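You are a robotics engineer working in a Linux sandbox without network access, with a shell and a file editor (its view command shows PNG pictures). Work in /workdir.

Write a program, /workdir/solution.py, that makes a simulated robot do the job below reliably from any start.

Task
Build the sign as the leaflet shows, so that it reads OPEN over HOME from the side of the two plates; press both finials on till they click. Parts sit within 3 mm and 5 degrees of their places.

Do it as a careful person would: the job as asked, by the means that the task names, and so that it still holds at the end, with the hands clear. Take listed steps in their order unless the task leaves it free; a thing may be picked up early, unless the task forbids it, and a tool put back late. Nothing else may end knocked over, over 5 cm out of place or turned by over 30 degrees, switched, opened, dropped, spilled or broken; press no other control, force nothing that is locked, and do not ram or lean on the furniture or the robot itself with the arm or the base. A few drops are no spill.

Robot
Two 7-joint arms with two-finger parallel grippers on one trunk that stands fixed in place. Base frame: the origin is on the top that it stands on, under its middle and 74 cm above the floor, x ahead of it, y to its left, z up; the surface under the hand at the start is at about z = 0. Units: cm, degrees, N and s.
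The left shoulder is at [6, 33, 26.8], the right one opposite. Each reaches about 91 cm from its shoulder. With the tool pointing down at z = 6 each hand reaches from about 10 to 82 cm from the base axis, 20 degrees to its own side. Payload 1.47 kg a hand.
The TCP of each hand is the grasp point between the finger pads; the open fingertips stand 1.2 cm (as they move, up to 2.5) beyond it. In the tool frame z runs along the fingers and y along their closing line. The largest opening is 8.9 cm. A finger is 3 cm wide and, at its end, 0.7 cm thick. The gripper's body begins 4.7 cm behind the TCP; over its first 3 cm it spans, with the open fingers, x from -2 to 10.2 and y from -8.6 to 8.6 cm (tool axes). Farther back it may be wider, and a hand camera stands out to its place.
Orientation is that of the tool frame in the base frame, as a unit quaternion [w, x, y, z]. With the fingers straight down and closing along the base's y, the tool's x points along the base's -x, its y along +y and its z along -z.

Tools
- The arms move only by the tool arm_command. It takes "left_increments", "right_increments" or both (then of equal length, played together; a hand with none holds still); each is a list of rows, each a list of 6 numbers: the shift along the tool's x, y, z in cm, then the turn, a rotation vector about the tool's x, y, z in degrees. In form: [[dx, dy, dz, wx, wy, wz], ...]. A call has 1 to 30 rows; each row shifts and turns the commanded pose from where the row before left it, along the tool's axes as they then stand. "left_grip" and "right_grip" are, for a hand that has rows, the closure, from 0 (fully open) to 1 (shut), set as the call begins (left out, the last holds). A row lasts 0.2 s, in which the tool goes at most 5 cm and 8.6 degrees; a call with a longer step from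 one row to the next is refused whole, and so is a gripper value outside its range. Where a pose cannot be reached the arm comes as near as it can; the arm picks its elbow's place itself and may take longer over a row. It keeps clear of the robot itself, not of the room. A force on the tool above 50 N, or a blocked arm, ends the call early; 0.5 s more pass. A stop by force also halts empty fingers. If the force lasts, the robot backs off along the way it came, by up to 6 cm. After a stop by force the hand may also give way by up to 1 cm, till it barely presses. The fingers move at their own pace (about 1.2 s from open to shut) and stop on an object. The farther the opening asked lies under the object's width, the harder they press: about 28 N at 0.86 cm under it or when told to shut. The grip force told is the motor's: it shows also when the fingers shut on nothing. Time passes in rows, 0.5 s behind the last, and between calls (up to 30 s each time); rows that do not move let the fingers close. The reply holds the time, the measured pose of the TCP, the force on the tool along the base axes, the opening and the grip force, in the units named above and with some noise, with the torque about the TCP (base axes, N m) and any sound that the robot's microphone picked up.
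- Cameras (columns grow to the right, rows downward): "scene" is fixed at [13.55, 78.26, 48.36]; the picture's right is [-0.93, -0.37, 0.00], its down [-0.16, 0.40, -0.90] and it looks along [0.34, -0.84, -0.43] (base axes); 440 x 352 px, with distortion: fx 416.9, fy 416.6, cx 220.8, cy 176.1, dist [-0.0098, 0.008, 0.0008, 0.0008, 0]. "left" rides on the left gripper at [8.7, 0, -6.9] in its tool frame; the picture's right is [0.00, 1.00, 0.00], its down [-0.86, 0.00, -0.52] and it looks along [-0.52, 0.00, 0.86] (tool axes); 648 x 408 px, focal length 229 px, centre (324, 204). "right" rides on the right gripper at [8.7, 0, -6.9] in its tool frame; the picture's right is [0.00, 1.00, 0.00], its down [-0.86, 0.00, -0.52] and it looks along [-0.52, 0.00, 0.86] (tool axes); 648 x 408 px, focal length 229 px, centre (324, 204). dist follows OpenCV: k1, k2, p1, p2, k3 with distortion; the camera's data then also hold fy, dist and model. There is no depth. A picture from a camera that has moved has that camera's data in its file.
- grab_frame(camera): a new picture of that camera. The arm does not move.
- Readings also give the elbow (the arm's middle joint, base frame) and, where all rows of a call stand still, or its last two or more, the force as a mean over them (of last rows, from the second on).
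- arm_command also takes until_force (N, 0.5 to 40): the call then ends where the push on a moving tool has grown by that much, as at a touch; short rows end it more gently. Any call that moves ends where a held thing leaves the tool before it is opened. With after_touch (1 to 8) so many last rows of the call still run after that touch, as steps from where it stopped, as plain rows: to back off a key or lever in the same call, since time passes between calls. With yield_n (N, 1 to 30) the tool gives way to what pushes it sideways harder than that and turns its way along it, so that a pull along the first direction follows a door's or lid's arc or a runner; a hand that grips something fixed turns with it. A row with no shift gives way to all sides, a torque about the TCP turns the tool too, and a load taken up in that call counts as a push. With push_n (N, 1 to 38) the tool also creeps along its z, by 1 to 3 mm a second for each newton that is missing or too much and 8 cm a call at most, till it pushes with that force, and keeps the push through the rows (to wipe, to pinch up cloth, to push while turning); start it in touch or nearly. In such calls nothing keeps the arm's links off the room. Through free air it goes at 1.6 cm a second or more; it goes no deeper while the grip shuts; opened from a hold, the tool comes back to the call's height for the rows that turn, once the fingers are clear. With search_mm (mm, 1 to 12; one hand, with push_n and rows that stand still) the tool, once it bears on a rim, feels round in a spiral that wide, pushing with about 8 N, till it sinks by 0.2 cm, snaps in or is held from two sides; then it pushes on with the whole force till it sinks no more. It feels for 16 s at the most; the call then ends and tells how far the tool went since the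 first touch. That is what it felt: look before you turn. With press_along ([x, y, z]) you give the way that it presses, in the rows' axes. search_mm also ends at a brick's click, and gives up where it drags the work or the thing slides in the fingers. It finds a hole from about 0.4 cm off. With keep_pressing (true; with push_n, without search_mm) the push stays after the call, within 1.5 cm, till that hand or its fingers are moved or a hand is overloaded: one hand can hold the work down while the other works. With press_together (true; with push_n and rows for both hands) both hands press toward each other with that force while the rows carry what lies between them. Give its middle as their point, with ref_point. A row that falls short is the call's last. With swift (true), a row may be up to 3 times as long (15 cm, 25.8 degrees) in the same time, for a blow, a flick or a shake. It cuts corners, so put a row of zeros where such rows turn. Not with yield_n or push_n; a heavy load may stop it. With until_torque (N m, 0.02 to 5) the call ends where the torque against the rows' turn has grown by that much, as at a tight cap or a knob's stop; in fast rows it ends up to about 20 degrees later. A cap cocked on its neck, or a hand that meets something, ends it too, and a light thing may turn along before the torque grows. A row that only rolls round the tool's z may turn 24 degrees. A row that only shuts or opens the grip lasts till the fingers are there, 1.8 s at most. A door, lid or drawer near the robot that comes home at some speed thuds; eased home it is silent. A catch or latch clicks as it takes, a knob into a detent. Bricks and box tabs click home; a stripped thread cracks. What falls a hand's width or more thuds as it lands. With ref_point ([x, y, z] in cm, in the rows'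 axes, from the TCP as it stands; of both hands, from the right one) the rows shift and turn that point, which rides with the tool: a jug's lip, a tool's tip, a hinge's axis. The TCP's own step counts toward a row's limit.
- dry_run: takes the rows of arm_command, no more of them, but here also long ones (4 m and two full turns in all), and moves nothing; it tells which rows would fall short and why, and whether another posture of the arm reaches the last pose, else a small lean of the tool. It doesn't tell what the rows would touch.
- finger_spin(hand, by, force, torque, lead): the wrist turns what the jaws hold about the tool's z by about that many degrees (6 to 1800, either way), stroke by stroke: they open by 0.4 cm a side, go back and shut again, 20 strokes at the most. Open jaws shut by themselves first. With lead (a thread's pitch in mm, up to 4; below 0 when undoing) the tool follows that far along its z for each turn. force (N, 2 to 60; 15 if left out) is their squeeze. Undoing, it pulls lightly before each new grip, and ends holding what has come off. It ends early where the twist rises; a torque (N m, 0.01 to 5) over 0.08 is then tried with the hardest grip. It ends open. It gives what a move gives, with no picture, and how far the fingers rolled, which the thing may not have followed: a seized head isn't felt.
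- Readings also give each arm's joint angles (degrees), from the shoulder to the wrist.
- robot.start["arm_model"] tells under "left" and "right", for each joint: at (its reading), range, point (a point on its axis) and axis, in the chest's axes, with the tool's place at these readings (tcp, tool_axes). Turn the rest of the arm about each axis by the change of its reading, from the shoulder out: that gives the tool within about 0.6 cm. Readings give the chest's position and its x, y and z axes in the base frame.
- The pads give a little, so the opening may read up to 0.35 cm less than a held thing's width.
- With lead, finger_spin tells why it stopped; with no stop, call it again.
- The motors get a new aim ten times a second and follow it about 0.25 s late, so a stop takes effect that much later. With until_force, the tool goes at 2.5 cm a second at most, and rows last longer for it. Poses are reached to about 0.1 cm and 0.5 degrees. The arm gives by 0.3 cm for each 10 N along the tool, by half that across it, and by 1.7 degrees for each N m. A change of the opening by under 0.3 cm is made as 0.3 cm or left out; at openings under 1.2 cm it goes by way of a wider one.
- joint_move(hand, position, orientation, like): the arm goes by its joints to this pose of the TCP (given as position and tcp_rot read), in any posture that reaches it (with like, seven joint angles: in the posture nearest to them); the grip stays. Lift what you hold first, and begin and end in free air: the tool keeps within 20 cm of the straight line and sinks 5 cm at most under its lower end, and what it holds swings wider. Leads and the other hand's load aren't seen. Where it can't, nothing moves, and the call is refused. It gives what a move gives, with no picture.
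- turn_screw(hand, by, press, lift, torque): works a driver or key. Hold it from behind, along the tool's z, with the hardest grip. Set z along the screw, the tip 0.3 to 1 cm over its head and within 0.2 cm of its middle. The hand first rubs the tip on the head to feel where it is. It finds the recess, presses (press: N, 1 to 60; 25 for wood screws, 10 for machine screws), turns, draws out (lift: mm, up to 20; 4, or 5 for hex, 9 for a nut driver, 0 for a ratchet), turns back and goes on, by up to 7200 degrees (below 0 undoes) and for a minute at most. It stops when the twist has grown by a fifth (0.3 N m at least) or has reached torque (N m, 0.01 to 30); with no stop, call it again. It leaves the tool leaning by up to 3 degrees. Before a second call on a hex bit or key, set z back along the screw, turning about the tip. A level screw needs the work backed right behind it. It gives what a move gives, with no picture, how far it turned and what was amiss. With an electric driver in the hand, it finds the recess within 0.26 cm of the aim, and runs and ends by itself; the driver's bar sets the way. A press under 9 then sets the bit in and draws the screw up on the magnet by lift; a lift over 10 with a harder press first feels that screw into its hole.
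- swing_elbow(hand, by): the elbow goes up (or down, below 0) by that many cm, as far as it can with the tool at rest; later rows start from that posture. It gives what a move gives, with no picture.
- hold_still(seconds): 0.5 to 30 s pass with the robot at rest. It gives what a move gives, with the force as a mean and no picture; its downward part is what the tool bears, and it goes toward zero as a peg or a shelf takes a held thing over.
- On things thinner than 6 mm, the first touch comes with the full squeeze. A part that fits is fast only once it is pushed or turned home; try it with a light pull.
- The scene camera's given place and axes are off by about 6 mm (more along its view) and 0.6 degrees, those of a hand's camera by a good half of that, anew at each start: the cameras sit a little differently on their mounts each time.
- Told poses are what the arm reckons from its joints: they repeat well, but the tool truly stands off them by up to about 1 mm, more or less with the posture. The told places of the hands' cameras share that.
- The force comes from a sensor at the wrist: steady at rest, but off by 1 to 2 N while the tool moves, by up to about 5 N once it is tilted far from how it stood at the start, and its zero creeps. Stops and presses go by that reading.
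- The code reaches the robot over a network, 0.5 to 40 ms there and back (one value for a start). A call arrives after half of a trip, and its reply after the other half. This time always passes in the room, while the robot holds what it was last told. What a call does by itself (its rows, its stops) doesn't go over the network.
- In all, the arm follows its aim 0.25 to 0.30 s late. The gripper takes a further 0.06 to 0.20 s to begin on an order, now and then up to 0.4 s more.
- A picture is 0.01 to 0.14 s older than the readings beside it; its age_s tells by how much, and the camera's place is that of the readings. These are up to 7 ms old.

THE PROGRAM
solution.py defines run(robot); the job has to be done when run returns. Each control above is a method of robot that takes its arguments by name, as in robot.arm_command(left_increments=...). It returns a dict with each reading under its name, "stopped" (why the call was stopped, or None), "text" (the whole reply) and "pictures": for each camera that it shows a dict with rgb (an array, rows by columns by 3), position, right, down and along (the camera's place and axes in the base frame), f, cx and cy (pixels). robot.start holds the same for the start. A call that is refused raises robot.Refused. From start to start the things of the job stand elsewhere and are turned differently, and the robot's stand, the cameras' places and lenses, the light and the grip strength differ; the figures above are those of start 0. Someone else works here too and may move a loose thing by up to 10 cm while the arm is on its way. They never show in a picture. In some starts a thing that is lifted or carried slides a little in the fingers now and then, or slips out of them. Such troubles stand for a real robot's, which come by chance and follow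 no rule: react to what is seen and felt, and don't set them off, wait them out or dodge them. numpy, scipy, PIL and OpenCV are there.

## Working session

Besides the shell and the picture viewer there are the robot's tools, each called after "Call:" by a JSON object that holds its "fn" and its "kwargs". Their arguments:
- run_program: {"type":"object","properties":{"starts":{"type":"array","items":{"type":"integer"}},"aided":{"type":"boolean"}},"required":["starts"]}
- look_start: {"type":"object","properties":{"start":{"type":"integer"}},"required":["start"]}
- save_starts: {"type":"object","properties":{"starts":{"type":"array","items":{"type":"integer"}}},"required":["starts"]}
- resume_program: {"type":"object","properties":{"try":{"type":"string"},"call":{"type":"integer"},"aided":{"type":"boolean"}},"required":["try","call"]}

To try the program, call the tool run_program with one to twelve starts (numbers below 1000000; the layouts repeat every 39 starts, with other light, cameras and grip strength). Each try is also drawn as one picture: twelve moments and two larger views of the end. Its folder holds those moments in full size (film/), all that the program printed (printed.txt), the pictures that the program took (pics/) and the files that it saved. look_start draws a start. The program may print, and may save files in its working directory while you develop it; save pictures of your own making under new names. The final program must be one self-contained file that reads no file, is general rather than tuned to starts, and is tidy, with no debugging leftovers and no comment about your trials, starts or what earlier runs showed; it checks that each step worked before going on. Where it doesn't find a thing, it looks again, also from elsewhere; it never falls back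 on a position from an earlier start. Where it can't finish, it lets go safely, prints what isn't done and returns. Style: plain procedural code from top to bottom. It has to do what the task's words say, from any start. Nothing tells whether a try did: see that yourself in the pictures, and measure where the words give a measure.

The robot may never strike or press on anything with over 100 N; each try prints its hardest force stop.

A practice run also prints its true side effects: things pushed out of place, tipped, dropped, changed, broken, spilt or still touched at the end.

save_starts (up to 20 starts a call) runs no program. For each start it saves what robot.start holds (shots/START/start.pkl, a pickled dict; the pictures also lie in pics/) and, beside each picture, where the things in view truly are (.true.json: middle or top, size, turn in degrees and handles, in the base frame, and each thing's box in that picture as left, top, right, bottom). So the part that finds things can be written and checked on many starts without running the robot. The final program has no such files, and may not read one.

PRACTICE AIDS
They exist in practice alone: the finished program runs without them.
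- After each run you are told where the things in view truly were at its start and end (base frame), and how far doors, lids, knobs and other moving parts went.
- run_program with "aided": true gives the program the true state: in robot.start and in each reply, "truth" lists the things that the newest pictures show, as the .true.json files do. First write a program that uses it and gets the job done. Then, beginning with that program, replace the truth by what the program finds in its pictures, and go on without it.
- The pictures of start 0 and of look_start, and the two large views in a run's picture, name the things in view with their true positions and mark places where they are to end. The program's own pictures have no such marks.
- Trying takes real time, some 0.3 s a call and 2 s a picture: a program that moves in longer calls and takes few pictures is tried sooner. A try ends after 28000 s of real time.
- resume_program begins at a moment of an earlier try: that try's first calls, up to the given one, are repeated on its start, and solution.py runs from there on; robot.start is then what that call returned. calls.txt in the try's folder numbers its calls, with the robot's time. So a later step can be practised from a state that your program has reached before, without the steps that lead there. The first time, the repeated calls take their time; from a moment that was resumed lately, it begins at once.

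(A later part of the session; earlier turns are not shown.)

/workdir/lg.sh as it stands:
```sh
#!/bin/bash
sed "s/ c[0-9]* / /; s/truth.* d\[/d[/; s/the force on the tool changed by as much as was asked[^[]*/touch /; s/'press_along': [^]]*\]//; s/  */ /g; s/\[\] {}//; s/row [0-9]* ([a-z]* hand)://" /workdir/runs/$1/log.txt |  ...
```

```bash
cd /workdir; for r in 20 24; do ./lg.sh 046_start$r 165 | grep -E "STEP|DROPPED|locate.* m[12]|find_again|take|still_there False|vanished|shove|move_over|clear_round|sits|confirm|feel_in|ASTRAY|FAILED" | sed -n '/DROPPED/,$p' | head -48; echo; done
```

```text
142 t244 DROPPED at seat E
153 t260 locate 4v m1 E MISSING
153 t260 locate 4v m2 E[ 40.4 -36.6 13. ][ 0. -0. -89.]0.39/1247
156 t294 locate 5v m2 E[ 40.4 -36.6 13. ][ 0. -0. -89.]0.42/228
185 t358 locate 17v m1 E[ 46.3 -32.8 6.9][-135. 119. -0.]0.41/38
190 t377 locate 18v m1 E[ 46.3 -33.9 6.9][-132. 123. -0.]0.41/39
190 t377 locate 18v m2 E[ 48.4 -38.1 6.6][ 114. -121. -20.]0.48/1299
194 t411 locate 19v m2 E MISSING
222 t475 locate 31v m1 E MISSING
222 t475 locate 31v m2 E[ 40.4 -36.6 13. ][ 1. -0. -89.]0.39/1249
226 t513 locate 32v m2 E[ 40.4 -36.6 13. ][ 1. -0. -89.]0.39/1249
226 t513 find_again ['E'] False near [ 40.62 -36.22 22.66] fallen 1
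236 t554 take E True
242 t562 DROPPED at seat E
253 t576 locate 4v m1 finial[ 49.9 -29.1 1.2][-3. 85. 3.]0.57/1221
255 t582 locate 5v m1 finial[ 49.9 -29.1 1.2][-3. 85. 3.]0.53/1246
255 t582 locate 5v m1 E[ 52.7 -40.2 0.9][ -1. -129. 125.]0.74/1786 E[ 27.9 -29.3 0.9][ -34. -109. 106.]0.70/1614
263 t609 locate 7v m1 E[ 27.9 -29.3 0.9][ -34. -109. 106.]0.71/1809 E[ 52.7 -40.2 0.9][ -1. -129. 125.]0.79/1947
263 t609 locate 7v m2 finial[32.2 12.6 3.4][-113. 116. 26.]0.45/1046
268 t642 locate 8v m2 finial MISSING
297 t690 locate 20v m1 finial MISSING
297 t690 locate 20v m2 finial MISSING
325 t744 locate 32v m1 finial[ 49.9 -29.1 1.2][-3. 85. 3.]0.54/125
330 t758 locate 33v m1 finial[ 52. -31. 1.2][-66. 65. 72.]0.43/1178
330 t758 locate 33v m2 finial MISSING
330 t758 find_again ['E'] False near [ 41.54 -36.83 22.62] fallen 1
351 t817 locate 4v m1 finial MISSING
351 t817 locate 4v m1 E[ 27.7 -29.6 0.9][ -34. -110. 106.]0.77/611
354 t835 locate 5v m1 E[ 27.7 -29.6 0.9][ -34. -110. 106.]0.76/766
354 t835 find_again ['E'] True near [ 25.23 -33.18 9.05] fallen 1
354 t835 take E False
354 t835 move_over E True
364 t875 take E True
373 t889 move_over E True
385 t919 take E True
396 t938 move_over E True
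407 t956 take E True
410 t961 travel FAILED right [-27.2 -33. 13.1 158.5 -22.5 70.4 11.3] -> [ -5.19 -20.88 0. 139.76 -0.48 61. 82.69]
423 t982 locate 4v m1 finial MISSING
423 t982 locate 4v m1 E MISSING
423 t982 locate 4v m2 finial MISSING
423 t982 locate 4v m2 E[ 30.4 -51.3 0.6][-53. 34. -63.]0.73/1704
428 t1020 locate 5v m2 E[ 30.3 -51.3 0.6][-53. 35. -63.]0.74/1917
428 t1020 find_again ['E'] True near [ 24.78 -47.93 16.88] fallen 1
435 t1057 vanished time 0.59 [ 29.99 -56.76 0. ] 
445 t1074 locate 4v m1 time[ 30.3 -57. 0.8][-51. 92. -92.]0.79/1
448 t1086 locate 5v m1 time[ 30.3 -57. 0.8][-51. 92. -92.]0.82/2
448 t1086 locate 5v m1 finial MISSING

81 t158 DROPPED at seat H
92 t172 locate 4v m1 H[44.1 22.8 0.9][ 50. -95. -92.]0.78/463 E[36.4 26. 0.9][ 7. -126. -122.]0.65/275
97 t192 locate 6v m1 H[44.1 22.8 0.9][-84. -44. 43.]0.81/584 E[36.4 26. 0.9][ 7. -126. -122.]0.63/446
97 t192 find_again ['H'] True near [36.65 13.16 13.13] fallen 1
111 t239 take H True
120 t252 move_over H True
133 t272 take H True
143 t285 feel_in True
150 t297 sits True H 
150 t297 confirm H True
150 t297 === STEP 2 O
164 t321 take O True
173 t334 DROPPED at seat O
184 t348 locate 4v m1 O MISSING
184 t348 locate 4v m2 O[40.1 7.1 5.1][-99. 107. -54.]0.72/1578
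187 t383 locate 5v m2 O[40.1 7.1 5.1][-99. 106. -55.]0.74/1781
187 t383 find_again ['O'] True near [36.14 7.19 12.71] fallen 1
198 t426 take O True
204 t434 DROPPED at seat O
215 t449 locate 4v m1 O MISSING
215 t449 locate 4v m2 O[36.3 5.6 3.1][ -0. -0. -80.]0.55/1264
219 t485 locate 5v m2 O[36.3 5.6 3.1][ -0. -0. -79.]0.54/1354
219 t485 find_again ['O'] True near [36.05 6.27 13.09] fallen 1
230 t527 take O True
241 t540 feel_in True
249 t556 sits True O 
249 t556 confirm O True
249 t556 === STEP 3 M
264 t578 take M True
274 t593 DROPPED at seat M
288 t618 locate 4v m1 M MISSING
288 t618 locate 4v m2 M[37.3 -3.5 3. ][ -0. 0. 138.]0.50/1287
292 t653 locate 5v m2 M[37.3 -3.5 3. ][ -0. 0. 138.]0.50/1382
318 t719 locate 17v m1 M MISSING
318 t719 locate 17v m2 M[37.3 -3.5 3. ][ -0. 0. 138.]0.50/1382
323 t758 locate 18v m2 M[37.3 -3.5 3.1][ -0. 0. 138.]0.51/1405
349 t821 locate 30v m1 M MISSING
349 t821 locate 30v m2 M[37.3 -3.5 3. ][ -0. 0. 138.]0.49/1380
354 t860 locate 31v m2 M[37.3 -3.5 3.1][ -0. 1. 138.]0.50/1410
354 t860 find_again ['M'] False near [36.75 -1.68 12.81] fallen 1
379 t926 locate 12v m1 M MISSING
379 t926 locate 12v m2 M[37.2 -3.5 3.1][ -0. -0. -42.]0.36/1122
384 t964 locate 13v m2 M[37.2 -3.5 3. ][ -0. 0. 137.]0.45/1284
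410 t1026 locate 25v m1 M MISSING
410 t1026 locate 25v m2 M[37.2 -3.5 2.9][ -0. 0. 138.]0.51/1396
414 t1063 locate 26v m2 M[37.2 -3.5 2.9][ -0. -0. -42.]0.53/1464
```

```bash
cd /workdir && ls && wc -l src/*.py && cat src/h_look.py
```

```text
__pycache__
dev
ev.sh
lg.sh
mk.sh
mkx.sh
pics
runs
shots
solution.py
src
src_bak10
src_bak11
src_bak12
src_bak3
src_bak4
src_bak5
src_bak6
src_bak7
src_bak8
src_bak9
start0
view
    75 src/a_head.py
   167 src/b_models.py
   209 src/c_vision.py
   350 src/d_find.py
   236 src/e_arm.py
   256 src/f_move.py
   284 src/g_plan.py
   290 src/h_look.py
   439 src/i_job.py
  2306 total


# ---------------------------------------------------------------- looking round

# Places over the table, from the plinth, and the ways in which the camera faces there.
STATIONS = ((12, 32, 180), (12, 26, 60), (-2, 40, 110), (-16, 32, 160), (-14, 16, -110), (8, 8, 130),
            (-18, -4, 180), (10, -4, -60), (12, -26, -130), (-2, -30, -70), (-16, -24, -160), (-16, -8, -70))
GROUPS = (["rail"], ["day"], ["time"], ["post"], ["finial"], list(GLYPHS))
STRICT, LENIENT = 0.12, 0.04


def best_plinth(views):
    finds = [find for spot in likely_spots(votes(views, "wood", 3.0), "plinth", np.eye(4), 3)
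             for find in search("plinth", spot, np.eye(4), views, 2.0, 0.4) if find["match"][1] > 0.45]
    return max(finds, key=evidence_of)["pose"] if finds else None


def find_plinth(views):
    """Finds the plinth and the leaflet behind it, in these views or else in more from high above."""
    for y in (0, -35, 30, None):
        pose = best_plinth(views)
        if pose is not None:
            leaflet, share = find_leaflet(views, pose)
            if share > LEAST_MATCH["white"]:
                state["parts"][0]["pose"], state["leaflet"] = pose, leaflet
                return True
        if y is not None:
            views += visit([viewpoint(np.array([32.0, y, 0]), 0, 32, 0, (0, -30, 30))])
    return False


def tour(stations, middle, height):
    return visit([viewpoint(middle * (1, 1, 0) + (x, y, 0), azimuth, height, 0, (0, -30, 30))
                  for x, y, azimuth in stations])


def close_up(part):
    """A viewpoint that shows a part well: the face of a letter or plate, or anything else from above."""
    kind, pose = part["kind"], part["pose"]
    lean = 15 if kind in GLYPHS or kind in PLATE_X else 0
    return viewpoint(middle_of(kind, pose)[:3, 3], heading(pose[:3, 1]), 13, lean, (0, -25, 25, 180, 155, 205))


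def lost(among):
    return [part for part in among if part["pose"] is None]


def lose(part, spot):
    """Notes that a part has to be looked for, and where it was last thought to be."""
    part.update(pose=None, traces=part["traces"] + [spot], stopped_over=False)


def identify(views, manner, least):
    """Finds the lost parts in these views. Those that are in doubt get a closer look, and then have
    to match by this much better than the least, or more if they lie in an unusual way."""
    for kinds in GROUPS:
        parts = [part for part in lost(state["parts"]) if part["kind"] in kinds]
        doubtful = [part for part in locate(parts, views, manner)
                    if part["excess"] < STRICT or part["lead"] < 60 or manner]
        views += visit([close_up(part) for part in doubtful])
        for part in doubtful:
            part["pose"] = None
        unusual = (0, 0.12, 0.2 if "H" in kinds else 0.08)[manner] * ("finial" not in kinds)
        for part in locate(lost(parts) if doubtful else [], views, manner):
            if part["excess"] < max(least, unusual):
                part["pose"] = None
            elif manner and part["kind"] in PLATE_X and print_side(part, views) < 0:
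                part["pose"] = part["pose"] @ shift(z=SIZE[part["kind"]][2]) @ turn(x=180)
    for part in loose():
        y = middle_of(part["kind"], part["pose"])[1, 3] - state["leaflet"][1, 3]
        state["sides"] = min(state["sides"][0], y - 7), max(state["sides"][1], y + 5)


def print_side(plate, views):
    """How much lighter a plate's faces are near its top edge, where its words are, than near the other."""
    (width, depth, height), pose = SIZE[plate["kind"]], plate["pose"]
    xs, zs = np.linspace(-0.3, 0.3, 30) * width, np.linspace(0.4, height - 0.4, 10)
    total, weights, cover = 0.0, 0.2 / 30 ** 2, cover_for(plate) + [TABLE]
    for view in nearest_views(views, middle_of(plate["kind"], pose)[:3, 3], 6):
        eye = apply(inv(pose), camera_of(view)[:3, 3])
        points = apply(pose, corners(xs, (np.sign(eye[1]) * depth / 2,), zs))
        pixels, distance = project(view, points)
        if (in_sight(view, pixels, distance) & ~hidden(points, camera_of(view)[:3, 3], cover)).all():
            lower, upper = sample(smooth(view), pixels).min(1).reshape(30, 2, 5).mean((0, 2)) + 10
            weight = max(abs(unit(eye)[1]) - 0.3, 0) / length(eye) ** 2
            total, weights = total + weight * np.log(upper / lower), weights + weight
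    return total / weights


def look_all_over(parts, views, manners):
    """Tours the table, from other sides each time, till these parts are found; tells whether they are."""
    for turn_by, nearer, least in ((100, 8, STRICT), (-100, 3, LENIENT)):
        stations = [(x - nearer, y, azimuth + turn_by) for x, y, azimuth in STATIONS]
        views += tour(stations, state["parts"][0]["pose"][:3, 3], 26)
        if all_found(parts, views, manners, least):
            return True
    return False


def all_found(parts, views, manners, least):
    """Looks for lost parts that lie in each of these manners in turn; tells whether these are found."""
    for manner in manners:
        if lost(parts):
            identify(views, manner, least)
    return not lost(parts)


def survey():
    """Finds all that belongs to the job; tells whether at least the plinth shows."""
    views = [make_view(hand, state["reading"]["pictures"][hand], gap_of(hand)) for hand in HANDS]
    if not find_plinth(views):
        return False
    views += tour(STATIONS, state["parts"][0]["pose"][:3, 3], 26)
    calibrate(views)
    if not all_found(state["parts"], views, [AS_LAID], LENIENT):
        look_all_over(state["parts"], views, [AS_LAID])
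    return True


def find_again(parts, spot, manner):
    """Looks for parts that aren't where they were, and for any that went with them: first round
    that spot, then all over."""
    for part in parts:
        lose(part, spot if part["pose"] is None else part["pose"][:3, 3])
    views = tour([(0, 0, azimuth) for azimuth in (0, 90, 180, 270)], spot, 22)
    for part in loose():
        shares = [refit(part, view)[1] for view in views if shows_well(view, part, 42)]
        if shares and np.mean(shares) < 1:
            lose(part, part["pose"][:3, 3])
            parts = parts + [part]
    manners = range(manner, PROPPED + 1)
    return all_found(parts, views, manners, STRICT) or look_all_over(parts, views, manners)


# ---------------------------------------------------------------- watching parts

IN_HAND = np.array([0.15, 0.03, 0.1, 0.3, 0.7, 0.3])
SLID = np.array([0.4, 0.03, 0.4, 0.3, 1.0, 0.3])
SIGN_PLAY = np.array([0.3, 0.3, 0.15, 0.15, 0.15, 0.6])
SEAT_PLAY = np.array([0.08, 0.08, 0.3, 2.0, 2.0, 1.0])


def cover_for(part):
    """What may hide a part's edges."""
    return boxes_of(each for each in known() if each is not part)


def best_slide(models, view, axes, span):
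    """The shift along two axes that best lays models (kind, pose, cover) on a view's edges."""
    slides = np.mgrid[-10:11, -10:11].reshape(2, -1).T / 10
    found = sum(agreement(view, kind, pose, "coarse", slides * span, cover, axes)[0] for kind, pose, cover in models)
    return shift(*slides[np.argmax(found * (1 - 0.15 * length(slides)))] * span @ axes)


def refit(part, view):
    """The best pose of a loose part near its known one, and how well the view bears it out."""
    kind, cover = part["kind"], cover_for(part)
    pose = best_slide([(kind, part["pose"], cover)], view, np.eye(3)[:2], 1.0) @ part["pose"]
    pose = refine(kind, pose, [view], ON_TABLE / (3, 3, 1, 1, 1, 2), middle_of(kind, pose), cover=cover)
    return pose, match(kind, pose, [view], cover)[1] / LEAST_MATCH[COLOUR[kind]]


def false_alarms(part):
    """How often a part was missed where it has turned out to be."""
    return sum(length(spot - part["pose"][:3, 3]) < 1 for spot in part["traces"])


def still_there(part, view):
    """Refines a loose part's pose in a close view; tells whether it shows there or is hidden by others."""
    seen, whole = (agreement(view, part["kind"], part["pose"], "fine", cover=cover)[1]
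                   for cover in (cover_for(part), ()))
    if seen < 0.35 * whole:
        return True
    pose, borne_out = refit(part, view)
    there = borne_out > 1.3 or borne_out > 1 and tint(part["kind"], pose, [view]) > 0.4
    if there:
        part["pose"] = pose
    return there or false_alarms(part) > 1


def shows_well(view, part, distance):
    """Whether most of a part's place is in a view, within this distance."""
    kind, pose, eye = part["kind"], part["pose"], camera_of(view)[:3, 3]
    points = seen_outline(view, kind, pose, cover_for(part) + robot_obstacles() + room_obstacles()[:1])[0]
    return (length(pose[:3, 3] - eye) < distance
            and in_sight(view, *project(view, points)).sum() > 0.7 * len(outline(kind, apply(inv(pose), eye))[0]))


def vanished(part, view):
    return not false_alarms(part) and shows_well(view, part, 28) and refit(part, view)[1] < 0.6


def crosswise_share(view, kind, pose):
    """How well a view bears out those edges of a held part that show a slide between the pads."""
    found, sought = agreement(view, kind, pose, "fine", crosswise=True)
    return found[0] / (sought + 5)


def see_held(view):
    """Notes where the held part is in the hand. It may have swung between the pads or slid, most
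    likely downward. If it shows nowhere near, it is astray and has to be gripped anew."""
    load = state["load"]
    kind, expected, pads = load["kind"], view["tool"] @ load["pose"], view["tool"] @ shift(z=1.5)
    pose = refine(kind, expected, [view], IN_HAND, pads)
    share = crosswise_share(view, kind, pose)
    if share < 0.5:
        across = unit(np.cross(pads[:3, 1], UP))
        axes = np.array([np.cross(pads[:3, 1], across), across])
        slides, rivals = np.mgrid[-0.9:1.51:0.1, -0.9:0.91:0.15].reshape(2, -1).T, [(share + 0.15, pose)]
        costs = np.hypot(slides[:, 0] * np.where(slides[:, 0] > 0, 0.1, 0.2), slides[:, 1] * 0.3)
        for notch in (0, -1, 1, -2, 2, -4, 4, -6, 6):
            swung = pads @ turn(y=notch * 26 / max(SIZE[kind])) @ inv(pads) @ expected
            found = agreement(view, kind, swung, "coarse", slides, axes=axes, crosswise=True)[0]
            i = np.argmax(found * (1 - 2 * costs))
            rival = refine(kind, moved(swung, slides[i] @ axes), [view], SLID, pads)
            rivals.append((crosswise_share(view, kind, rival) - 0.1 * abs(notch) ** 0.7 - costs[i], rival))
        pose = max(rivals, key=lambda rival: rival[0])[1]
    load["pose"] = inv(view["tool"]) @ pose
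    load["astray"] |= crosswise_share(view, kind, pose) < 0.22 - 0.15 * load["part"].get("regrips", 0)


def moved_models(models, motion):
    return [(kind, motion @ pose, [(motion @ middle, half, radius) for middle, half, radius in cover])
            for kind, pose, cover in models]


def see_sign(view, cover):
    """How the plinth and all that sits on it stand off their known places in this view, or None."""
    plinth = state["parts"][0]
    models = [(part["kind"], part["pose"], cover + cover_for(part)) for part in sign_parts()]
    slid = best_slide(models, view, view["told"][:3, :2].T, 0.6)
    motion = fit_together(moved_models(models, slid), [view], SIGN_PLAY, slid @ plinth["pose"], REACHES) @ slid
    found, sought = np.sum([np.hstack(agreement(view, kind, pose, "fine", cover=boxes))
                            for kind, pose, boxes in moved_models(models, motion)], 0)
    return motion if found > 0.35 * sought else None


def see_base(base, view, cover):
    """The pose of the plinth or the rail as this view shows it, or None. Their places are noted."""
    motion = see_sign(view, cover)
    if motion is None:
        return None
    plinth = state["parts"][0]
    shown, pose = motion @ plinth["pose"], motion @ base["pose"]
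    if base is not plinth:
        pose = refine(base["kind"], pose, [view], np.array([0.1, 0.1, 0.03, 0.1, 0.1, 0.3]), reaches=(3, 2, 1.5),
                      cover=cover + cover_for(base))
        base["seat"] = levelled(inv(shown) @ pose, base["seat"][2, 3])
    move_sign(levelled(shown, 0))
    return pose


def levelled(pose, height):
    return shift(*pose[:2, 3], height) @ turn(z=heading(pose[:3, 0]))


def move_sign(pose):
    state["parts"][0]["pose"] = pose
    for part in state["seated"]:
        part["pose"] = part["base"]["pose"] @ part["seat"]


def find_sign(views):
    """Finds the plinth anew; tells whether it shows."""
    pose = best_plinth(views) if views else None
    if pose is not None:
        move_sign(pose)
    return pose is not None


def sits(part, base, seat, view):
    """Whether a view shows a part in its seat."""
    kind, cover = part["kind"], cover_for(part)
    shown = see_base(base, view, [])
    if shown is None:
        return False
    pose = refine(kind, shown @ seat, [view], SEAT_PLAY, cover=cover)
    return match(kind, pose, [view], cover)[1] > LEAST_MATCH[COLOUR[kind]] and near(pose, shown @ seat, 0.28, 4.5)


def missing_from_sign():
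    """Takes a last look at the sign from the front; gives the seated parts that don't show there."""
    plinth = state["parts"][0]
    missing = state["seated"]
    for x in (0, -10, 10):
        spot = apply(plinth["pose"], (x, 0, 15))
        for view in visit([viewpoint(spot, heading(plinth["pose"][:3, 1]), 12, 45, (0, -15, 15))] if missing else []):
            see_base(plinth, view, [])
            missing = [part for part in missing if refit(part, view)[1] < 1]
    return missing
```

```bash
cd /workdir && cat src/d_find.py && cat dev/t70.py && ls dev | tail -30
```

```text
# ---------------------------------------------------------------- finding parts

CELL = 0.5
GROUND = np.stack(np.meshgrid(np.arange(-12, 80, CELL), np.arange(-100, 75, CELL), indexing="ij"), -1)
LEAST_MATCH = {"white": 0.33, "wood": 0.45, "red": 0.42, "green": 0.42, "blue": 0.42}
ON_TABLE = np.array([1.5, 1.5, 0, 0, 0, 6])
ANYHOW = np.array([0.6, 0.6, 0.6, 10.0, 10.0, 6.0])
AS_LAID, FALLEN, PROPPED = range(3)


def known():
    return [part for part in state["parts"] if part["pose"] is not None]


def sign_parts():
    return state["parts"][:1] + state["seated"]


def bases():
    """The plinth, and the rail once it is up."""
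    return [part for part in sign_parts() if COLOUR[part["kind"]] == "wood"]


def boxes_of(parts):
    return [box for part in parts for box in part_obstacles(part["kind"], part["pose"])]


def colour_map(view, colour):
    """How much each pixel looks like a part of this colour. White parts show by their edges."""
    if colour not in view["colours"]:
        view["colours"][colour] = np.int16(likeness(view, colour) * PACKING)
    return view["colours"][colour]


def likeness(view, colour):
    tone = np.log(smooth(view) + 4)
    red, green, blue = (tone - np.median(tone[::4, ::4], (0, 1))).transpose(2, 0, 1)
    redness, blueness = red - green, blue - green
    purple = redness + 0.5 * blueness
    if colour == "white":
        neutral = np.clip((0.25 - np.hypot(purple * 2, blueness)) * 12, 0, 1)
        return cv2.GaussianBlur(length(view["fine"] / PACKING) * cv2.erode(neutral, np.ones((3, 3))), (0, 0), 2) * 2
    margin = {"red": purple - 0.2, "green": -purple - 0.17,
              "blue": np.minimum(blueness - 0.15 * green - 0.25, 0.2 - abs(purple)),
              "wood": np.minimum(-blueness - 0.16, 0.2 - abs(purple))}[colour]
    return np.clip(0.5 + margin * 10, 0, 1)


def behind_leaflet(view, points):
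    if state["leaflet"] is None:
        return np.zeros(points.shape[:-1], bool)
    face = inv(state["leaflet"] @ turn(x=-LEAFLET_LEAN))
    eye, points = apply(face, view["told"][:3, 3]), apply(face, points)
    crossing = eye + (points - eye) * (eye[1] / (eye[1] - np.maximum(points[..., 1:2], 0.1)))
    return (points[..., 1] > 0) & (abs(crossing[..., 0]) < 21.5) & (crossing[..., 2] < LEAFLET_FACE + 1)


def unexplained(view):
    """A copy of a view without the leaflet's print and the edges of the parts whose places are known."""
    camera, (rows, columns) = camera_of(view), view["free"].shape
    pixels = np.stack(np.meshgrid(np.arange(1.5, columns, 4), np.arange(1.5, rows, 4)), -1)
    rays = np.dstack([(pixels - view["centre"]) / view["f"], np.ones(pixels.shape[:2])]) @ camera[:3, :3].T
    ends = camera[:3, 3] + rays * camera[2, 3] / np.maximum(-rays[..., 2:], 0.05)
    keep = cv2.erode(cv2.resize(np.uint8(~behind_leaflet(view, ends)), (columns, rows)), np.ones((5, 5)))
    for part in known():
        points, directions = seen_outline(view, part["kind"], part["pose"])
        strokes, depth = project(view, points[:, None] + directions[:, None] * [[-0.3], [0.3]])
        cv2.polylines(keep, list(np.int32(np.round(strokes[depth.min(1) > 3]))), False, 0, 4)
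    fine = view["fine"] * keep[..., None]
    return {**view, "fine": fine, "coarse": cv2.GaussianBlur(fine, (0, 0), 1.5), "colours": {}}


def votes(views, colour, height):
    """A plan of the table that tells where the views agree on a colour at this height."""
    cells = np.dstack([GROUND, np.full(GROUND.shape[:2], height)])
    total, weights = np.zeros(GROUND.shape[:2]), 0.2 / 40 ** 2
    for view in views:
        pixels, depth = project(view, cells)
        seen = in_sight(view, pixels, depth) & ~behind_leaflet(view, cells)
        weight = seen / length(cells - view["told"][:3, 3]) ** 2
        total, weights = total + weight * sample(colour_map(view, colour), pixels), weights + weight
    return np.float32(total / weights)


def resting(kind, rotation):
    """The pose of a part that lies like this with its middle over the origin."""
    low = apply(rotation, edges_of(kind)[:, 0] if kind in GLYPHS else part_points(kind))[:, 2].min()
    if kind == "finial":
        low = min(apply(rotation, BALL)[2] - BALL_RADIUS, 0 if rotation[2, 2] > 0.9 else np.inf)
    return shift(*-apply(rotation, UP * SIZE[kind][2] / 2)[:2], -low) @ rotation


def rests_of(kind, manner=FALLEN):
    """The ways in which a part can lie: as the kit is laid out, on any face, or else on the sign
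    or propped up by something. A finial can stay on its ball at any slant."""
    if kind == "post":
        faces, slants = ([turn(y=angle) for angle in row] for row in ((90, 0), (45, 60, 75, 105, 120, 135)))
    elif kind == "finial":
        faces, slants = ([turn(y=angle) for angle in row] for row in ((85, 0, 125), (105, 120, 135, 150, 165, 180)))
    else:
        flat = 91.7 if kind in GLYPHS else 90
        faces = [np.eye(4), turn(x=flat), turn(x=180), turn(x=-flat), turn(y=90), turn(y=-90)]
        slants = [rotation for angle in range(0, 360, 18) if angle % 90
                  for rotation in (turn(x=angle), turn(y=angle), turn(y=angle) @ turn(x=90))]
    if kind == "rail":
        faces = faces[:3]
        slants = [turn(y=angle) @ face for angle in (-12, -6, 6, 12) for face in faces] + [turn(x=30), turn(x=60)]
    rests = [resting(kind, rotation) for rotation in faces]
    if manner == PROPPED:
        tops = [base["pose"][2, 3] + SIZE[base["kind"]][2] for base in bases()]
        return [shift(z=top) @ rest for top in tops for rest in rests] + [resting(kind, slant) for slant in slants]
    return rests if manner == FALLEN else rests[:1]


def likely_spots(plan, kind, rest, count, preference=1.0):
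    """Places and headings at which the part's footprint stands out in a plan of votes."""
    extent = np.ptp(apply(rest, part_points(kind)), axis=0)[:2]
    half = int(length(extent) / 2 / CELL) + 6
    x, y = np.mgrid[-half:half + 1, -half:half + 1] * CELL
    yaws = np.arange(0, 180, 3 if extent.max() > 20 else 10)
    fits = []
    for c, s in zip(np.cos(np.radians(yaws)), np.sin(np.radians(yaws))):
        beyond = np.maximum(abs(c * x + s * y) - extent[0] / 2, abs(c * y - s * x) - extent[1] / 2)
        core, ring = beyond < 0.1, (beyond > 1) & (beyond < 2.5)
        fits.append(cv2.filter2D(plan, -1, core / core.sum() - 0.8 * ring / ring.sum()))
    best, which, spots = np.max(fits, 0), np.argmax(fits, 0), []
    best *= (best > 0.12) * preference
    while len(spots) < count and best.max() > 0:
        i = np.unravel_index(best.argmax(), best.shape)
        spots.append(shift(*GROUND[i]) @ turn(z=yaws[which[i]]))
        best[length(GROUND - GROUND[i]) < max(2.6, extent.max() / 3)] = 0
    return spots


def nearest_views(views, point, count, cover=()):
    """The closest views that show a point. Those in which cover hides it count as twice as far."""
    showing = [view for view in views
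               if in_sight(view, *project(view, point[None]))[0] and not behind_leaflet(view, point) and distances(
                   np.linspace(view["told"][:3, 3], point, 20), robot_obstacles()).min() > 0]
    eyes = [view["told"][:3, 3] for view in showing]
    ranks = [length(eye - point) * (1 + hidden(point[None], eye, cover)[0]) for eye in eyes]
    return [showing[i] for i in np.argsort(ranks)[:count]]


def agreement(view, kind, pose, layer, slides=np.zeros((1, 2)), cover=(), axes=np.eye(3)[:2], crosswise=False):
    """How many pixels of the model's outline lie on edges that run the same way, for each slide of
    the model along the axes; and how many are in sight. crosswise counts only level edges."""
    points, directions = seen_outline(view, kind, pose, cover)
    pixels, depth = project(view, points)
    along = project(view, points + 0.4 * directions)[0] - pixels
    weight = length(along) * in_sight(view, pixels, depth) * (unit(along)[:, 0] ** 2 if crosswise else 1)
    rates = np.stack([project(view, points + axis)[0] - project(view, points - axis)[0]
                      for axis in axes / 2]).reshape(len(axes), -1)
    grain = sample(view[layer], pixels + (slides @ rates).reshape(len(slides), -1, 2))
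    wanted = grain_across(unit(along)) * weight[:, None]
    return grain.reshape(len(slides), -1) @ wanted.ravel(), weight.sum()


def match(kind, pose, views, cover=()):
    """The evidence for a part at this pose, and the share of its outline that is borne out."""
    found, sought = np.sum([np.hstack(agreement(view, kind, pose, "fine", cover=cover)) for view in views], 0)
    return found - 0.3 * sought, found / (sought + 20)


def evidence_of(find):
    return find["match"][0]


def search(kind, spot, rest, views, span, step, spread=ON_TABLE, cover=()):
    """The best poses of a part near a spot, one each way round, after a coarse search."""
    steps = np.arange(-span, span + 0.1, step)
    slides = np.stack(np.meshgrid(steps, steps), -1).reshape(-1, 2)
    size = np.ptp(apply(rest, part_points(kind))[:, :2], axis=0).max()
    yaws = np.arange(0, 180, 12) if size < 8 else np.arange(-3, 4) * 55 / size
    one_sided = SYMMETRY.get(kind) != 2 or rest[2, 2] < 0.9
    if one_sided:
        yaws = np.r_[yaws, yaws + 180]
    tried = []
    for yaw in yaws:
        pose = spot @ turn(z=yaw) @ rest
        found, sought = map(sum, zip(*(agreement(view, kind, pose, "coarse", slides) for view in views)))
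        tried.append((found.max() - 0.15 * sought, yaw, moved(pose, (*slides[found.argmax()], 0))))
    tried.sort(key=lambda entry: -entry[0])
    rivals = [entry for entry in tried if one_sided and abs((entry[1] - tried[0][1]) % 360 - 180) < 60]
    poses = [refine(kind, pose, views, spread, middle_of(kind, pose), cover=cover)
             for _, _, pose in tried[:1] + rivals[:1]]
    return sorted(({"kind": kind, "pose": pose, "match": match(kind, pose, views, cover)} for pose in poses),
                  key=evidence_of, reverse=True)


def middle_of(kind, pose):
    return shift(*apply(pose, (0, 0, SIZE[kind][2] / 2)))


def camera_shift(views):
    """The shift of a camera on its mount that best lays the open fingers' outline on its pictures."""
    grain = cv2.GaussianBlur(grain_map(sum(map(smooth, views)) / len(views)), (0, 0), 1.5)
    shifts = np.mgrid[-0.9:0.91:0.1, -0.9:0.91:0.1, -1.6:1.61:0.2].reshape(3, -1).T
    rows = finger_outline()
    ends = [apply(inv(MOUNT), rows[:, 0] + k * rows[:, 1]) - shifts[:, None] for k in (0, 0.1)]
    pixels, ahead = (p[..., :2] / p[..., 2:] * views[0]["f"] + views[0]["centre"] for p in ends)
    return shifts[(sample(grain, pixels) * grain_across(unit(ahead - pixels))).sum((1, 2)).argmax()]


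def calibrate(views):
    """Fits the cameras' places on their mounts to the open fingers and to the plinth."""
    spread, total = np.r_[np.tile((0.3, 0.3, 0.6, 0.4, 0.4, 0.4), 2), ON_TABLE], np.zeros(18)
    for i, hand in enumerate(HANDS):
        total[6 * i:6 * i + 3] = camera_shift([view for view in views if view["hand"] == hand])
        state["camera_error"][hand] = twist(total[6 * i:6 * i + 6])
    plinth = state["parts"][0]
    find_sign(nearest_views(views, plinth["pose"][:3, 3] + 3 * UP, 6))
    for reach in np.repeat((8, 5, 3, 2, 1.5), 3):
        state["camera_error"] = {"left": twist(total[:6]), "right": twist(total[6:12])}
        rows, frame = [], shift(*plinth["pose"][:3, 3])
        for view in views:
            found = finger_edges(view, min(reach, 3)), model_edges(view, "plinth", plinth["pose"], reach)
            for on_plinth, (points, distance, rate, weight) in enumerate(found):
                rates = np.zeros((len(points), 3, 6))
                rates[:, HANDS.index(view["hand"])] = -rates_for(camera_of(view), points, rate)
                rates[:, 2] = on_plinth * rates_for(frame, points, rate)
                rows.append((rates.reshape(-1, 18), distance, weight))
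        total[12:] = 0
        total += solve(*(np.concatenate(column) for column in zip(*rows)), reach, spread, total)
        plinth["pose"] = frame @ twist(total[12:]) @ inv(frame) @ plinth["pose"]
    for view in views:
        mask_gripper(view)
    rough, state["leaflet"] = state["leaflet"], None
    leaflet, share = find_leaflet(views, plinth["pose"])
    state["leaflet"] = leaflet if share > LEAST_MATCH["white"] else rough


def find_leaflet(views, plinth):
    """The leaflet stands somewhere behind the plinth and faces the robot."""
    steps = np.arange(-1.6, 1.7, 0.4)
    slides, tried = np.stack(np.meshgrid(steps, steps), -1).reshape(-1, 2), []
    views = nearest_views(views, plinth[:3, 3] + (16, 0, 3), 5) or views
    for x in np.arange(10, 35, 3.5):
        for y in np.arange(-14, 15, 3.5):
            for yaw in np.arange(-96, -83, 2):
                pose = shift(*plinth[:2, 3] + (x, y)) @ turn(z=yaw)
                found = sum(agreement(view, "leaflet", pose, "coarse", slides)[0] for view in views)
                tried.append((np.max(found), moved(pose, (*slides[np.argmax(found)], 0))))
    pose = refine("leaflet", max(tried, key=lambda entry: entry[0])[1], views, ON_TABLE, reaches=(8, 6, 4, 3, 2))
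    return pose, match("leaflet", pose, views)[1]


def tint(kind, pose, views):
    """How much of the part's colour the views show along its middle."""
    if COLOUR[kind] == "white":
        return 1.0
    width, _, height = SIZE[kind]
    share = np.linspace(-1, 1, 9)[:, None]
    points = apply(pose, {"post": 4.7 * UP + share * 4 * UP, "finial": BALL + share * 0.8 * UP}.get(
        kind, 0.9 * height * UP + share * (0.45 * width, 0, 0)))
    shown = np.concatenate([sample(colour_map(view, COLOUR[kind]), pixels)[in_sight(view, pixels, depth)]
                            for view in views for pixels, depth in [project(view, points)]])
    return shown.sum() / (len(shown) + 1)


def fits_near(kinds, spot, rest, views, spread):
    """The best fits of each of these like-sized kinds near a spot. A rail fits fairly well when it is
    off by a slot, so it is tried that far to both sides too."""
    cover = boxes_of(state["seated"])
    views = nearest_views(views, middle_of(kinds[0], spot @ rest)[:3, 3], 5, cover)
    if not views:
        return []
    first = max((search(kinds[0], spot @ shift(x), rest, views[:4], 3.0, 0.5, cover=cover)[0]
                 for x in ((0, -PITCH, PITCH) if kinds[0] == "rail" else (0,))), key=evidence_of)
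    if first["match"][1] < 0.6 * LEAST_MATCH[COLOUR[kinds[0]]]:
        return []
    finds = [find for kind in kinds
             for find in search(kind, first["pose"] @ inv(rest), rest, views, 1.8, 0.36, spread, cover)]
    return [find for find in finds if find["match"][1] > LEAST_MATCH[COLOUR[find["kind"]]]
            and tint(find["kind"], find["pose"], views) > 0.4]


def overlap(a, b):
    points, room = (np.array([BALL, 0.8 * UP]), 0.25) if a["kind"] == "finial" else (part_points(a["kind"]), -0.4)
    return distances(apply(a["pose"], points), boxes_of([b])).min() < room


def likelihood(parts):
    """For each cell of the table, how likely one of these lost parts is there. A letter is only sought
    near its last places, as much else is white."""
    far = 0.0 if parts[0]["kind"] in GLYPHS else 0.4
    if not all(part["traces"] for part in parts):
        return np.ones(GROUND.shape[:2])
    away = np.min([length(GROUND - spot[:2]) for part in parts for spot in part["traces"]], 0)
    return np.where(away < 28, far + (1 - far) * np.exp(-(away / 18) ** 2), far)


def free_votes(views, colour, level):
    """The votes for a colour on the free table, or on the sign at a higher level."""
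    plan = votes(views, colour, level + (1.8 if colour == "white" else 1.3))
    cells = np.dstack([GROUND, np.full(plan.shape, level + 1.3)])
    taken = robot_obstacles() + room_obstacles()[:2] + boxes_of(known())
    plan[distances(cells, taken) < (1.2 if colour == "white" else 0.2)] = 0
    plan[(GROUND[..., 0] < -3) | (abs(GROUND[..., 1] - state["leaflet"][1, 3] - 2) > 50)] = 0
    return plan * (distances(cells, boxes_of(bases())) < 4) if level else plan


def locate(parts, views, manner):
    """Looks for parts that are alike in colour and size; sets the poses of those it finds, and gives them."""
    if not parts:
        return []
    kinds = sorted({part["kind"] for part in parts})
    white, plans, kept, nearness = kinds[0] in GLYPHS, {}, [], likelihood(parts)
    if manner == AS_LAID or white or kinds == ["rail"]:
        views = [unexplained(view) for view in views]
    for rest in rests_of(kinds[0], manner):
        low = apply(rest, part_points(kinds[0]))[:, 2].min()
        level = round(low) if low > 2 else 0
        if level not in plans:
            plans[level] = free_votes(views, COLOUR[kinds[0]], level)
        count = len(parts) + ((22, 4, 1) if white else (2, 2, 1))[manner]
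        for spot in likely_spots(plans[level], kinds[0], turn(x=90) if white and manner else rest, count, nearness):
            sure = [finds[0] for finds in kept if finds[0]["match"][1] > 0.48]
            if white and manner == AS_LAID and (len(sure) >= len(parts) or any(
                    length(spot[:3, 3] - find["pose"][:3, 3]) < 3.2 for find in sure)):
                continue
            finds = [find for find in fits_near(kinds, spot, rest, views, ANYHOW if manner == PROPPED else ON_TABLE)
                     if not any(overlap(find, part) for part in known())]
            if finds:
                kept = best_apart(kept + [sorted(finds, key=evidence_of, reverse=True)])
    assign(parts, kept[:len(parts)])
    return [part for part in parts if part["pose"] is not None]


def best_apart(spots):
    """Of lists of rival fits, the best ones that don't overlap, best first. A rail's plain faces fit
    wherever its slotted one does, so rails go by evidence instead of share."""
    kept = []
    for finds in sorted(spots, key=lambda finds: -finds[0]["match"][finds[0]["kind"] != "rail"]):
        if not any(overlap(finds[0], rival[0]) for rival in kept):
            kept.append(finds)
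    return kept


def assign(parts, spots):
    """Shares out spots among parts so that the evidence is greatest. Notes for each how much better
    than the least it matches, and by how much it leads its rivals."""
    best = [[next((find for find in finds if find["kind"] == part["kind"]), None) for finds in spots] for part in parts]
    evidence = np.array([[evidence_of(find) if find else -1e6 for find in row] for row in best])
    for i, j in zip(*linear_sum_assignment(-evidence.reshape(len(parts), -1))):
        if best[i][j]:
            rivals = [evidence_of(find) for find in spots[j] if find is not best[i][j]]
            parts[i].update(pose=best[i][j]["pose"], lead=evidence[i, j] - max(rivals, default=-999),
                            excess=best[i][j]["match"][1] - LEAST_MATCH[COLOUR[parts[i]["kind"]]])
from tp import *
import pickle
def views(run,t0,t1):
    fs=sorted(glob.glob(f'/workdir/runs/{run}/pics/*.json'),key=lambda f:int(f.split('/')[-1].split('_')[0]))[3:]
    G=[l.split() for l in open(f'/workdir/runs/{run}/calls.txt') if 'grab_frame' in l]
    out=[]
    for f,g in zip(fs,G):
        if t0<=float(g[1])<=t1:
            p=json.load(open(f)); p['rgb']=cv2.imread(f[:-4]+'png')[:,:,::-1].copy(); v=make_view(f.split('_')[-1][:-5],p,8.88); v['t']=float(g[1]); out.append(v)
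    return out
def setup(run,layout_no):
    st=load(f'/workdir/shots/{layout_no}/start.pkl')
    kinds = ["plinth", "rail", "day", "time", "post", "post", "finial", "finial", *"HOMEOPEN"]
    state.update(robot=None, reading=st, arm_model=st["arm_model"], chest=np.array(st["chest position"]), leaflet=None, sides=(-44, 46),
                 parts=[{"kind": kind, "pose": None, "traces": []} for kind in kinds], seated=[],
                 load=None, missed=[], clicks=0, dice=np.random.default_rng(0), aimed=dict.fromkeys(HANDS, np.eye(4)),
                 camera_error=dict.fromkeys(HANDS, np.eye(4)), bias=dict.fromkeys(HANDS, np.zeros(3)))
    V=views(run,0,1e9)[:12]
    p=best_plinth(V); state['parts'][0]['pose']=p; state['leaflet']=find_leaflet(V,p)[0]
    calibrate(V)
    return V
if __name__=='__main__':
    V=setup('044_start111',33)
    print('leaflet',state['leaflet'][:3,3].round(2),heading(state['leaflet'][:3,0]))
    print([ (k,p[:3,3].round(1)) for k,p in layout(33)[0] if k in('leaflet','finial')])
    print(distances(np.array([[54.7,-17.9,1.3]]),room_obstacles()[:1]))
    pickle.dump({k:v for k,v in state.items()},open('/tmp/s111.pkl','wb'))
t55.py
t56.py
t57.py
t6.py
t60.py
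t61.py
t62.py
t63.py
t64.py
t65.py
t66.py
t67.py
t7.py
t70.py
t71.py
t72.py
t73.py
t74.py
t75.py
t76.py
t77.py
t78.py
t8.py
t9.py
tile.py
tl.py
tp.py
truth.py
x1.py
x2.py
```

```bash
cd /workdir && cat dev/t78.py; echo ------; cat dev/t77.py; ls runs/046_start24/snap | head -20; ls runs/046_start20/snap | head -30
```

```text
from t70 import *
run='045_start13'; ims=[]
for snap,t0,t1,poses in (('end',690,800,[shift(39.16,2.37,4.15)@turn(z=174)@turn(y=85),shift(37.32,2.58,2.4)]),('look0180',360,400,[shift(39.3,3.08,13)])):
    g=sorted(glob.glob(f'/workdir/runs/{run}/snap/look01[89]*.pkl'))
    state.update(load(f'/workdir/runs/{run}/snap/end.pkl' if snap=='end' else g[2]))
    V=views(run,t0,t1); cover=boxes_of(state['seated'])
    for pose in poses:
        c=middle_of('finial',pose)[:3,3]; vs=nearest_views(V,c,5,cover); us=[unexplained(v) for v in vs]
        p=refine('finial',pose,vs,ANYHOW,middle_of('finial',pose),cover=cover)
        print(p[:3,3],p[:3,2],[round(match('finial',p,w,cv)[1],2) for w in (vs,us) for cv in ((),cover)],[round(match('finial',p,[v],cover)[1],2) for v in vs])
        ims+=[draw(v,[('finial',p)],3,c,half=40) for v in vs]+[np.zeros((240,240,3),np.uint8)]*(5-len(vs))
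cv2.imwrite('/workdir/view/p.png',np.concatenate([np.concatenate(ims[i:i+5],1) for i in range(0,len(ims),5)],0))
------
from t70 import *
run='045_start13'
for snap,t0,t1 in (('end',690,800),('look0180',360,400),('look0180',360,520)):
    g=sorted(glob.glob(f'/workdir/runs/{run}/snap/look01[89]*.pkl'))
    state.update(load(f'/workdir/runs/{run}/snap/end.pkl' if snap=='end' else g[2]))
    f=[p for p in lost(state['parts']) if p['kind']=='finial']
    V=views(run,t0,t1); t=time.time()
    got=locate(f,V,2); print(len(V),len(f),[(p['pose'][:3,3],p['pose'][:3,2],p['excess']) for p in got],round(time.time()-t,1))
    state['missed']=[]; state['load']=None
    for p in got: p['shoved_from']=[]; o=pick_options(p); print('  options',len(o),min(map(cost_of,o),default=None), (plan_shove(p,()) or {}).get('stroke'))
end.pkl
look0003.pkl
look0005.pkl
look0007.pkl
look0009.pkl
look0011.pkl
look0013.pkl
look0017.pkl
look0019.pkl
look0021.pkl
look0023.pkl
look0025.pkl
look0027.pkl
look0033.pkl
look0037.pkl
look0039.pkl
look0041.pkl
look0043.pkl
look0045.pkl
look0047.pkl
end.pkl
look0003.pkl
look0008.pkl
look0010.pkl
look0012.pkl
look0014.pkl
look0016.pkl
look0018.pkl
look0020.pkl
look0022.pkl
look0024.pkl
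look0026.pkl
look0028.pkl
look0032.pkl
look0034.pkl
look0036.pkl
look0039.pkl
look0044.pkl
look0046.pkl
look0048.pkl
look0053.pkl
look0058.pkl
look0060.pkl
look0062.pkl
look0065.pkl
look0071.pkl
look0073.pkl
look0075.pkl
look0083.pkl
look0088.pkl
```

```bash
cd /workdir && ./lg.sh 046_start24 170 | tail -45
```

```text
235 t533 see_sign [-0. -0.08 0.06][-0.1 -0.1 -0.1]
236 t533 arm_command l {'until_force': 5} stop: None [37.34, 6.58, 10.96] F [-0.2, 0.4, -1.5] gap 1.4 
237 t535 see_sign [-0. 0.04 0.07][-0.1 -0.1 -0. ]
238 t535 arm_command l {'until_force': 5} stop: None [37.35, 6.52, 10.05] F [-0.5, 0.6, -1.5] gap 1.4 
239 t536 see_sign [-0. -0.05 0.06][-0.1 -0.1 -0. ]
240 t536 arm_command l {'until_force': 5} stop: None [37.36, 6.53, 9.88] F [-0.5, 0.4, -1.5] gap 1.4 
241 t537 arm_command l {'until_force': 8} stop: None [37.36, 6.46, 8.01] F [-2.4, -1.5, 5.8] gap 1.4 
241 t540 above [ 0. -0.11 -0.04]
241 t540 feel_in True
249 t556 see_sign [0.02 0.09 0.11][-0.1 -0.2 0.1]
249 t556 sits True O 
249 t556 confirm O True
249 t556 === STEP 3 M
249 t556 plan_carry M left cost 0.4 grip [-0. 0. 6.19][180. 0. 0.] out [0. 0. 8.]
257 t571 still_there True M 0.77 [48.94 37.17 -0. ] 
259 t572 still_there True M 0.78 [48.96 37.23 -0. ] 
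261 t575 still_there True M 0.76 [48.97 37.23 -0. ] 
264 t578 see_held 0.66 moved [-0.07 0.02 -0.02][-0.1 -0.2 0. ] 
264 t578 take M True
274 t593 DROPPED at seat M
274 t593 holding LOST M gap 0.0 at [36.75 -1.68 12.81]
274 t593 holding LOST M gap 0.0 at [36.75 -1.68 12.81]
274 t593 holding LOST M gap 0.0 at [36.75 -1.68 12.81]
288 t618 locate 4v m1 M MISSING
288 t618 locate 4v m2 M[37.3 -3.5 3. ][ -0. 0. 138.]0.50/1287
292 t653 locate 5v m2 M[37.3 -3.5 3. ][ -0. 0. 138.]0.50/1382
318 t719 locate 17v m1 M MISSING
318 t719 locate 17v m2 M[37.3 -3.5 3. ][ -0. 0. 138.]0.50/1382
323 t758 locate 18v m2 M[37.3 -3.5 3.1][ -0. 0. 138.]0.51/1405
349 t821 locate 30v m1 M MISSING
349 t821 locate 30v m2 M[37.3 -3.5 3. ][ -0. 0. 138.]0.49/1380
354 t860 locate 31v m2 M[37.3 -3.5 3.1][ -0. 1. 138.]0.50/1410
354 t860 find_again ['M'] False near [36.75 -1.68 12.81] fallen 1
354 t860 give_up_load None
379 t926 locate 12v m1 M MISSING
379 t926 locate 12v m2 M[37.2 -3.5 3.1][ -0. -0. -42.]0.36/1122
384 t964 locate 13v m2 M[37.2 -3.5 3. ][ -0. 0. 137.]0.45/1284
410 t1026 locate 25v m1 M MISSING
410 t1026 locate 25v m2 M[37.2 -3.5 2.9][ -0. 0. 138.]0.51/1396
414 t1063 locate 26v m2 M[37.2 -3.5 2.9][ -0. -0. -42.]0.53/1464
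419 t1103 see_sign [ 0.11 -0.14 0.02][-0. -0.2 0.1]
419 t1103 refit H 2.21
419 t1103 refit O 2.22
419 t1103 missing_from_sign []
422 t1109 END
```

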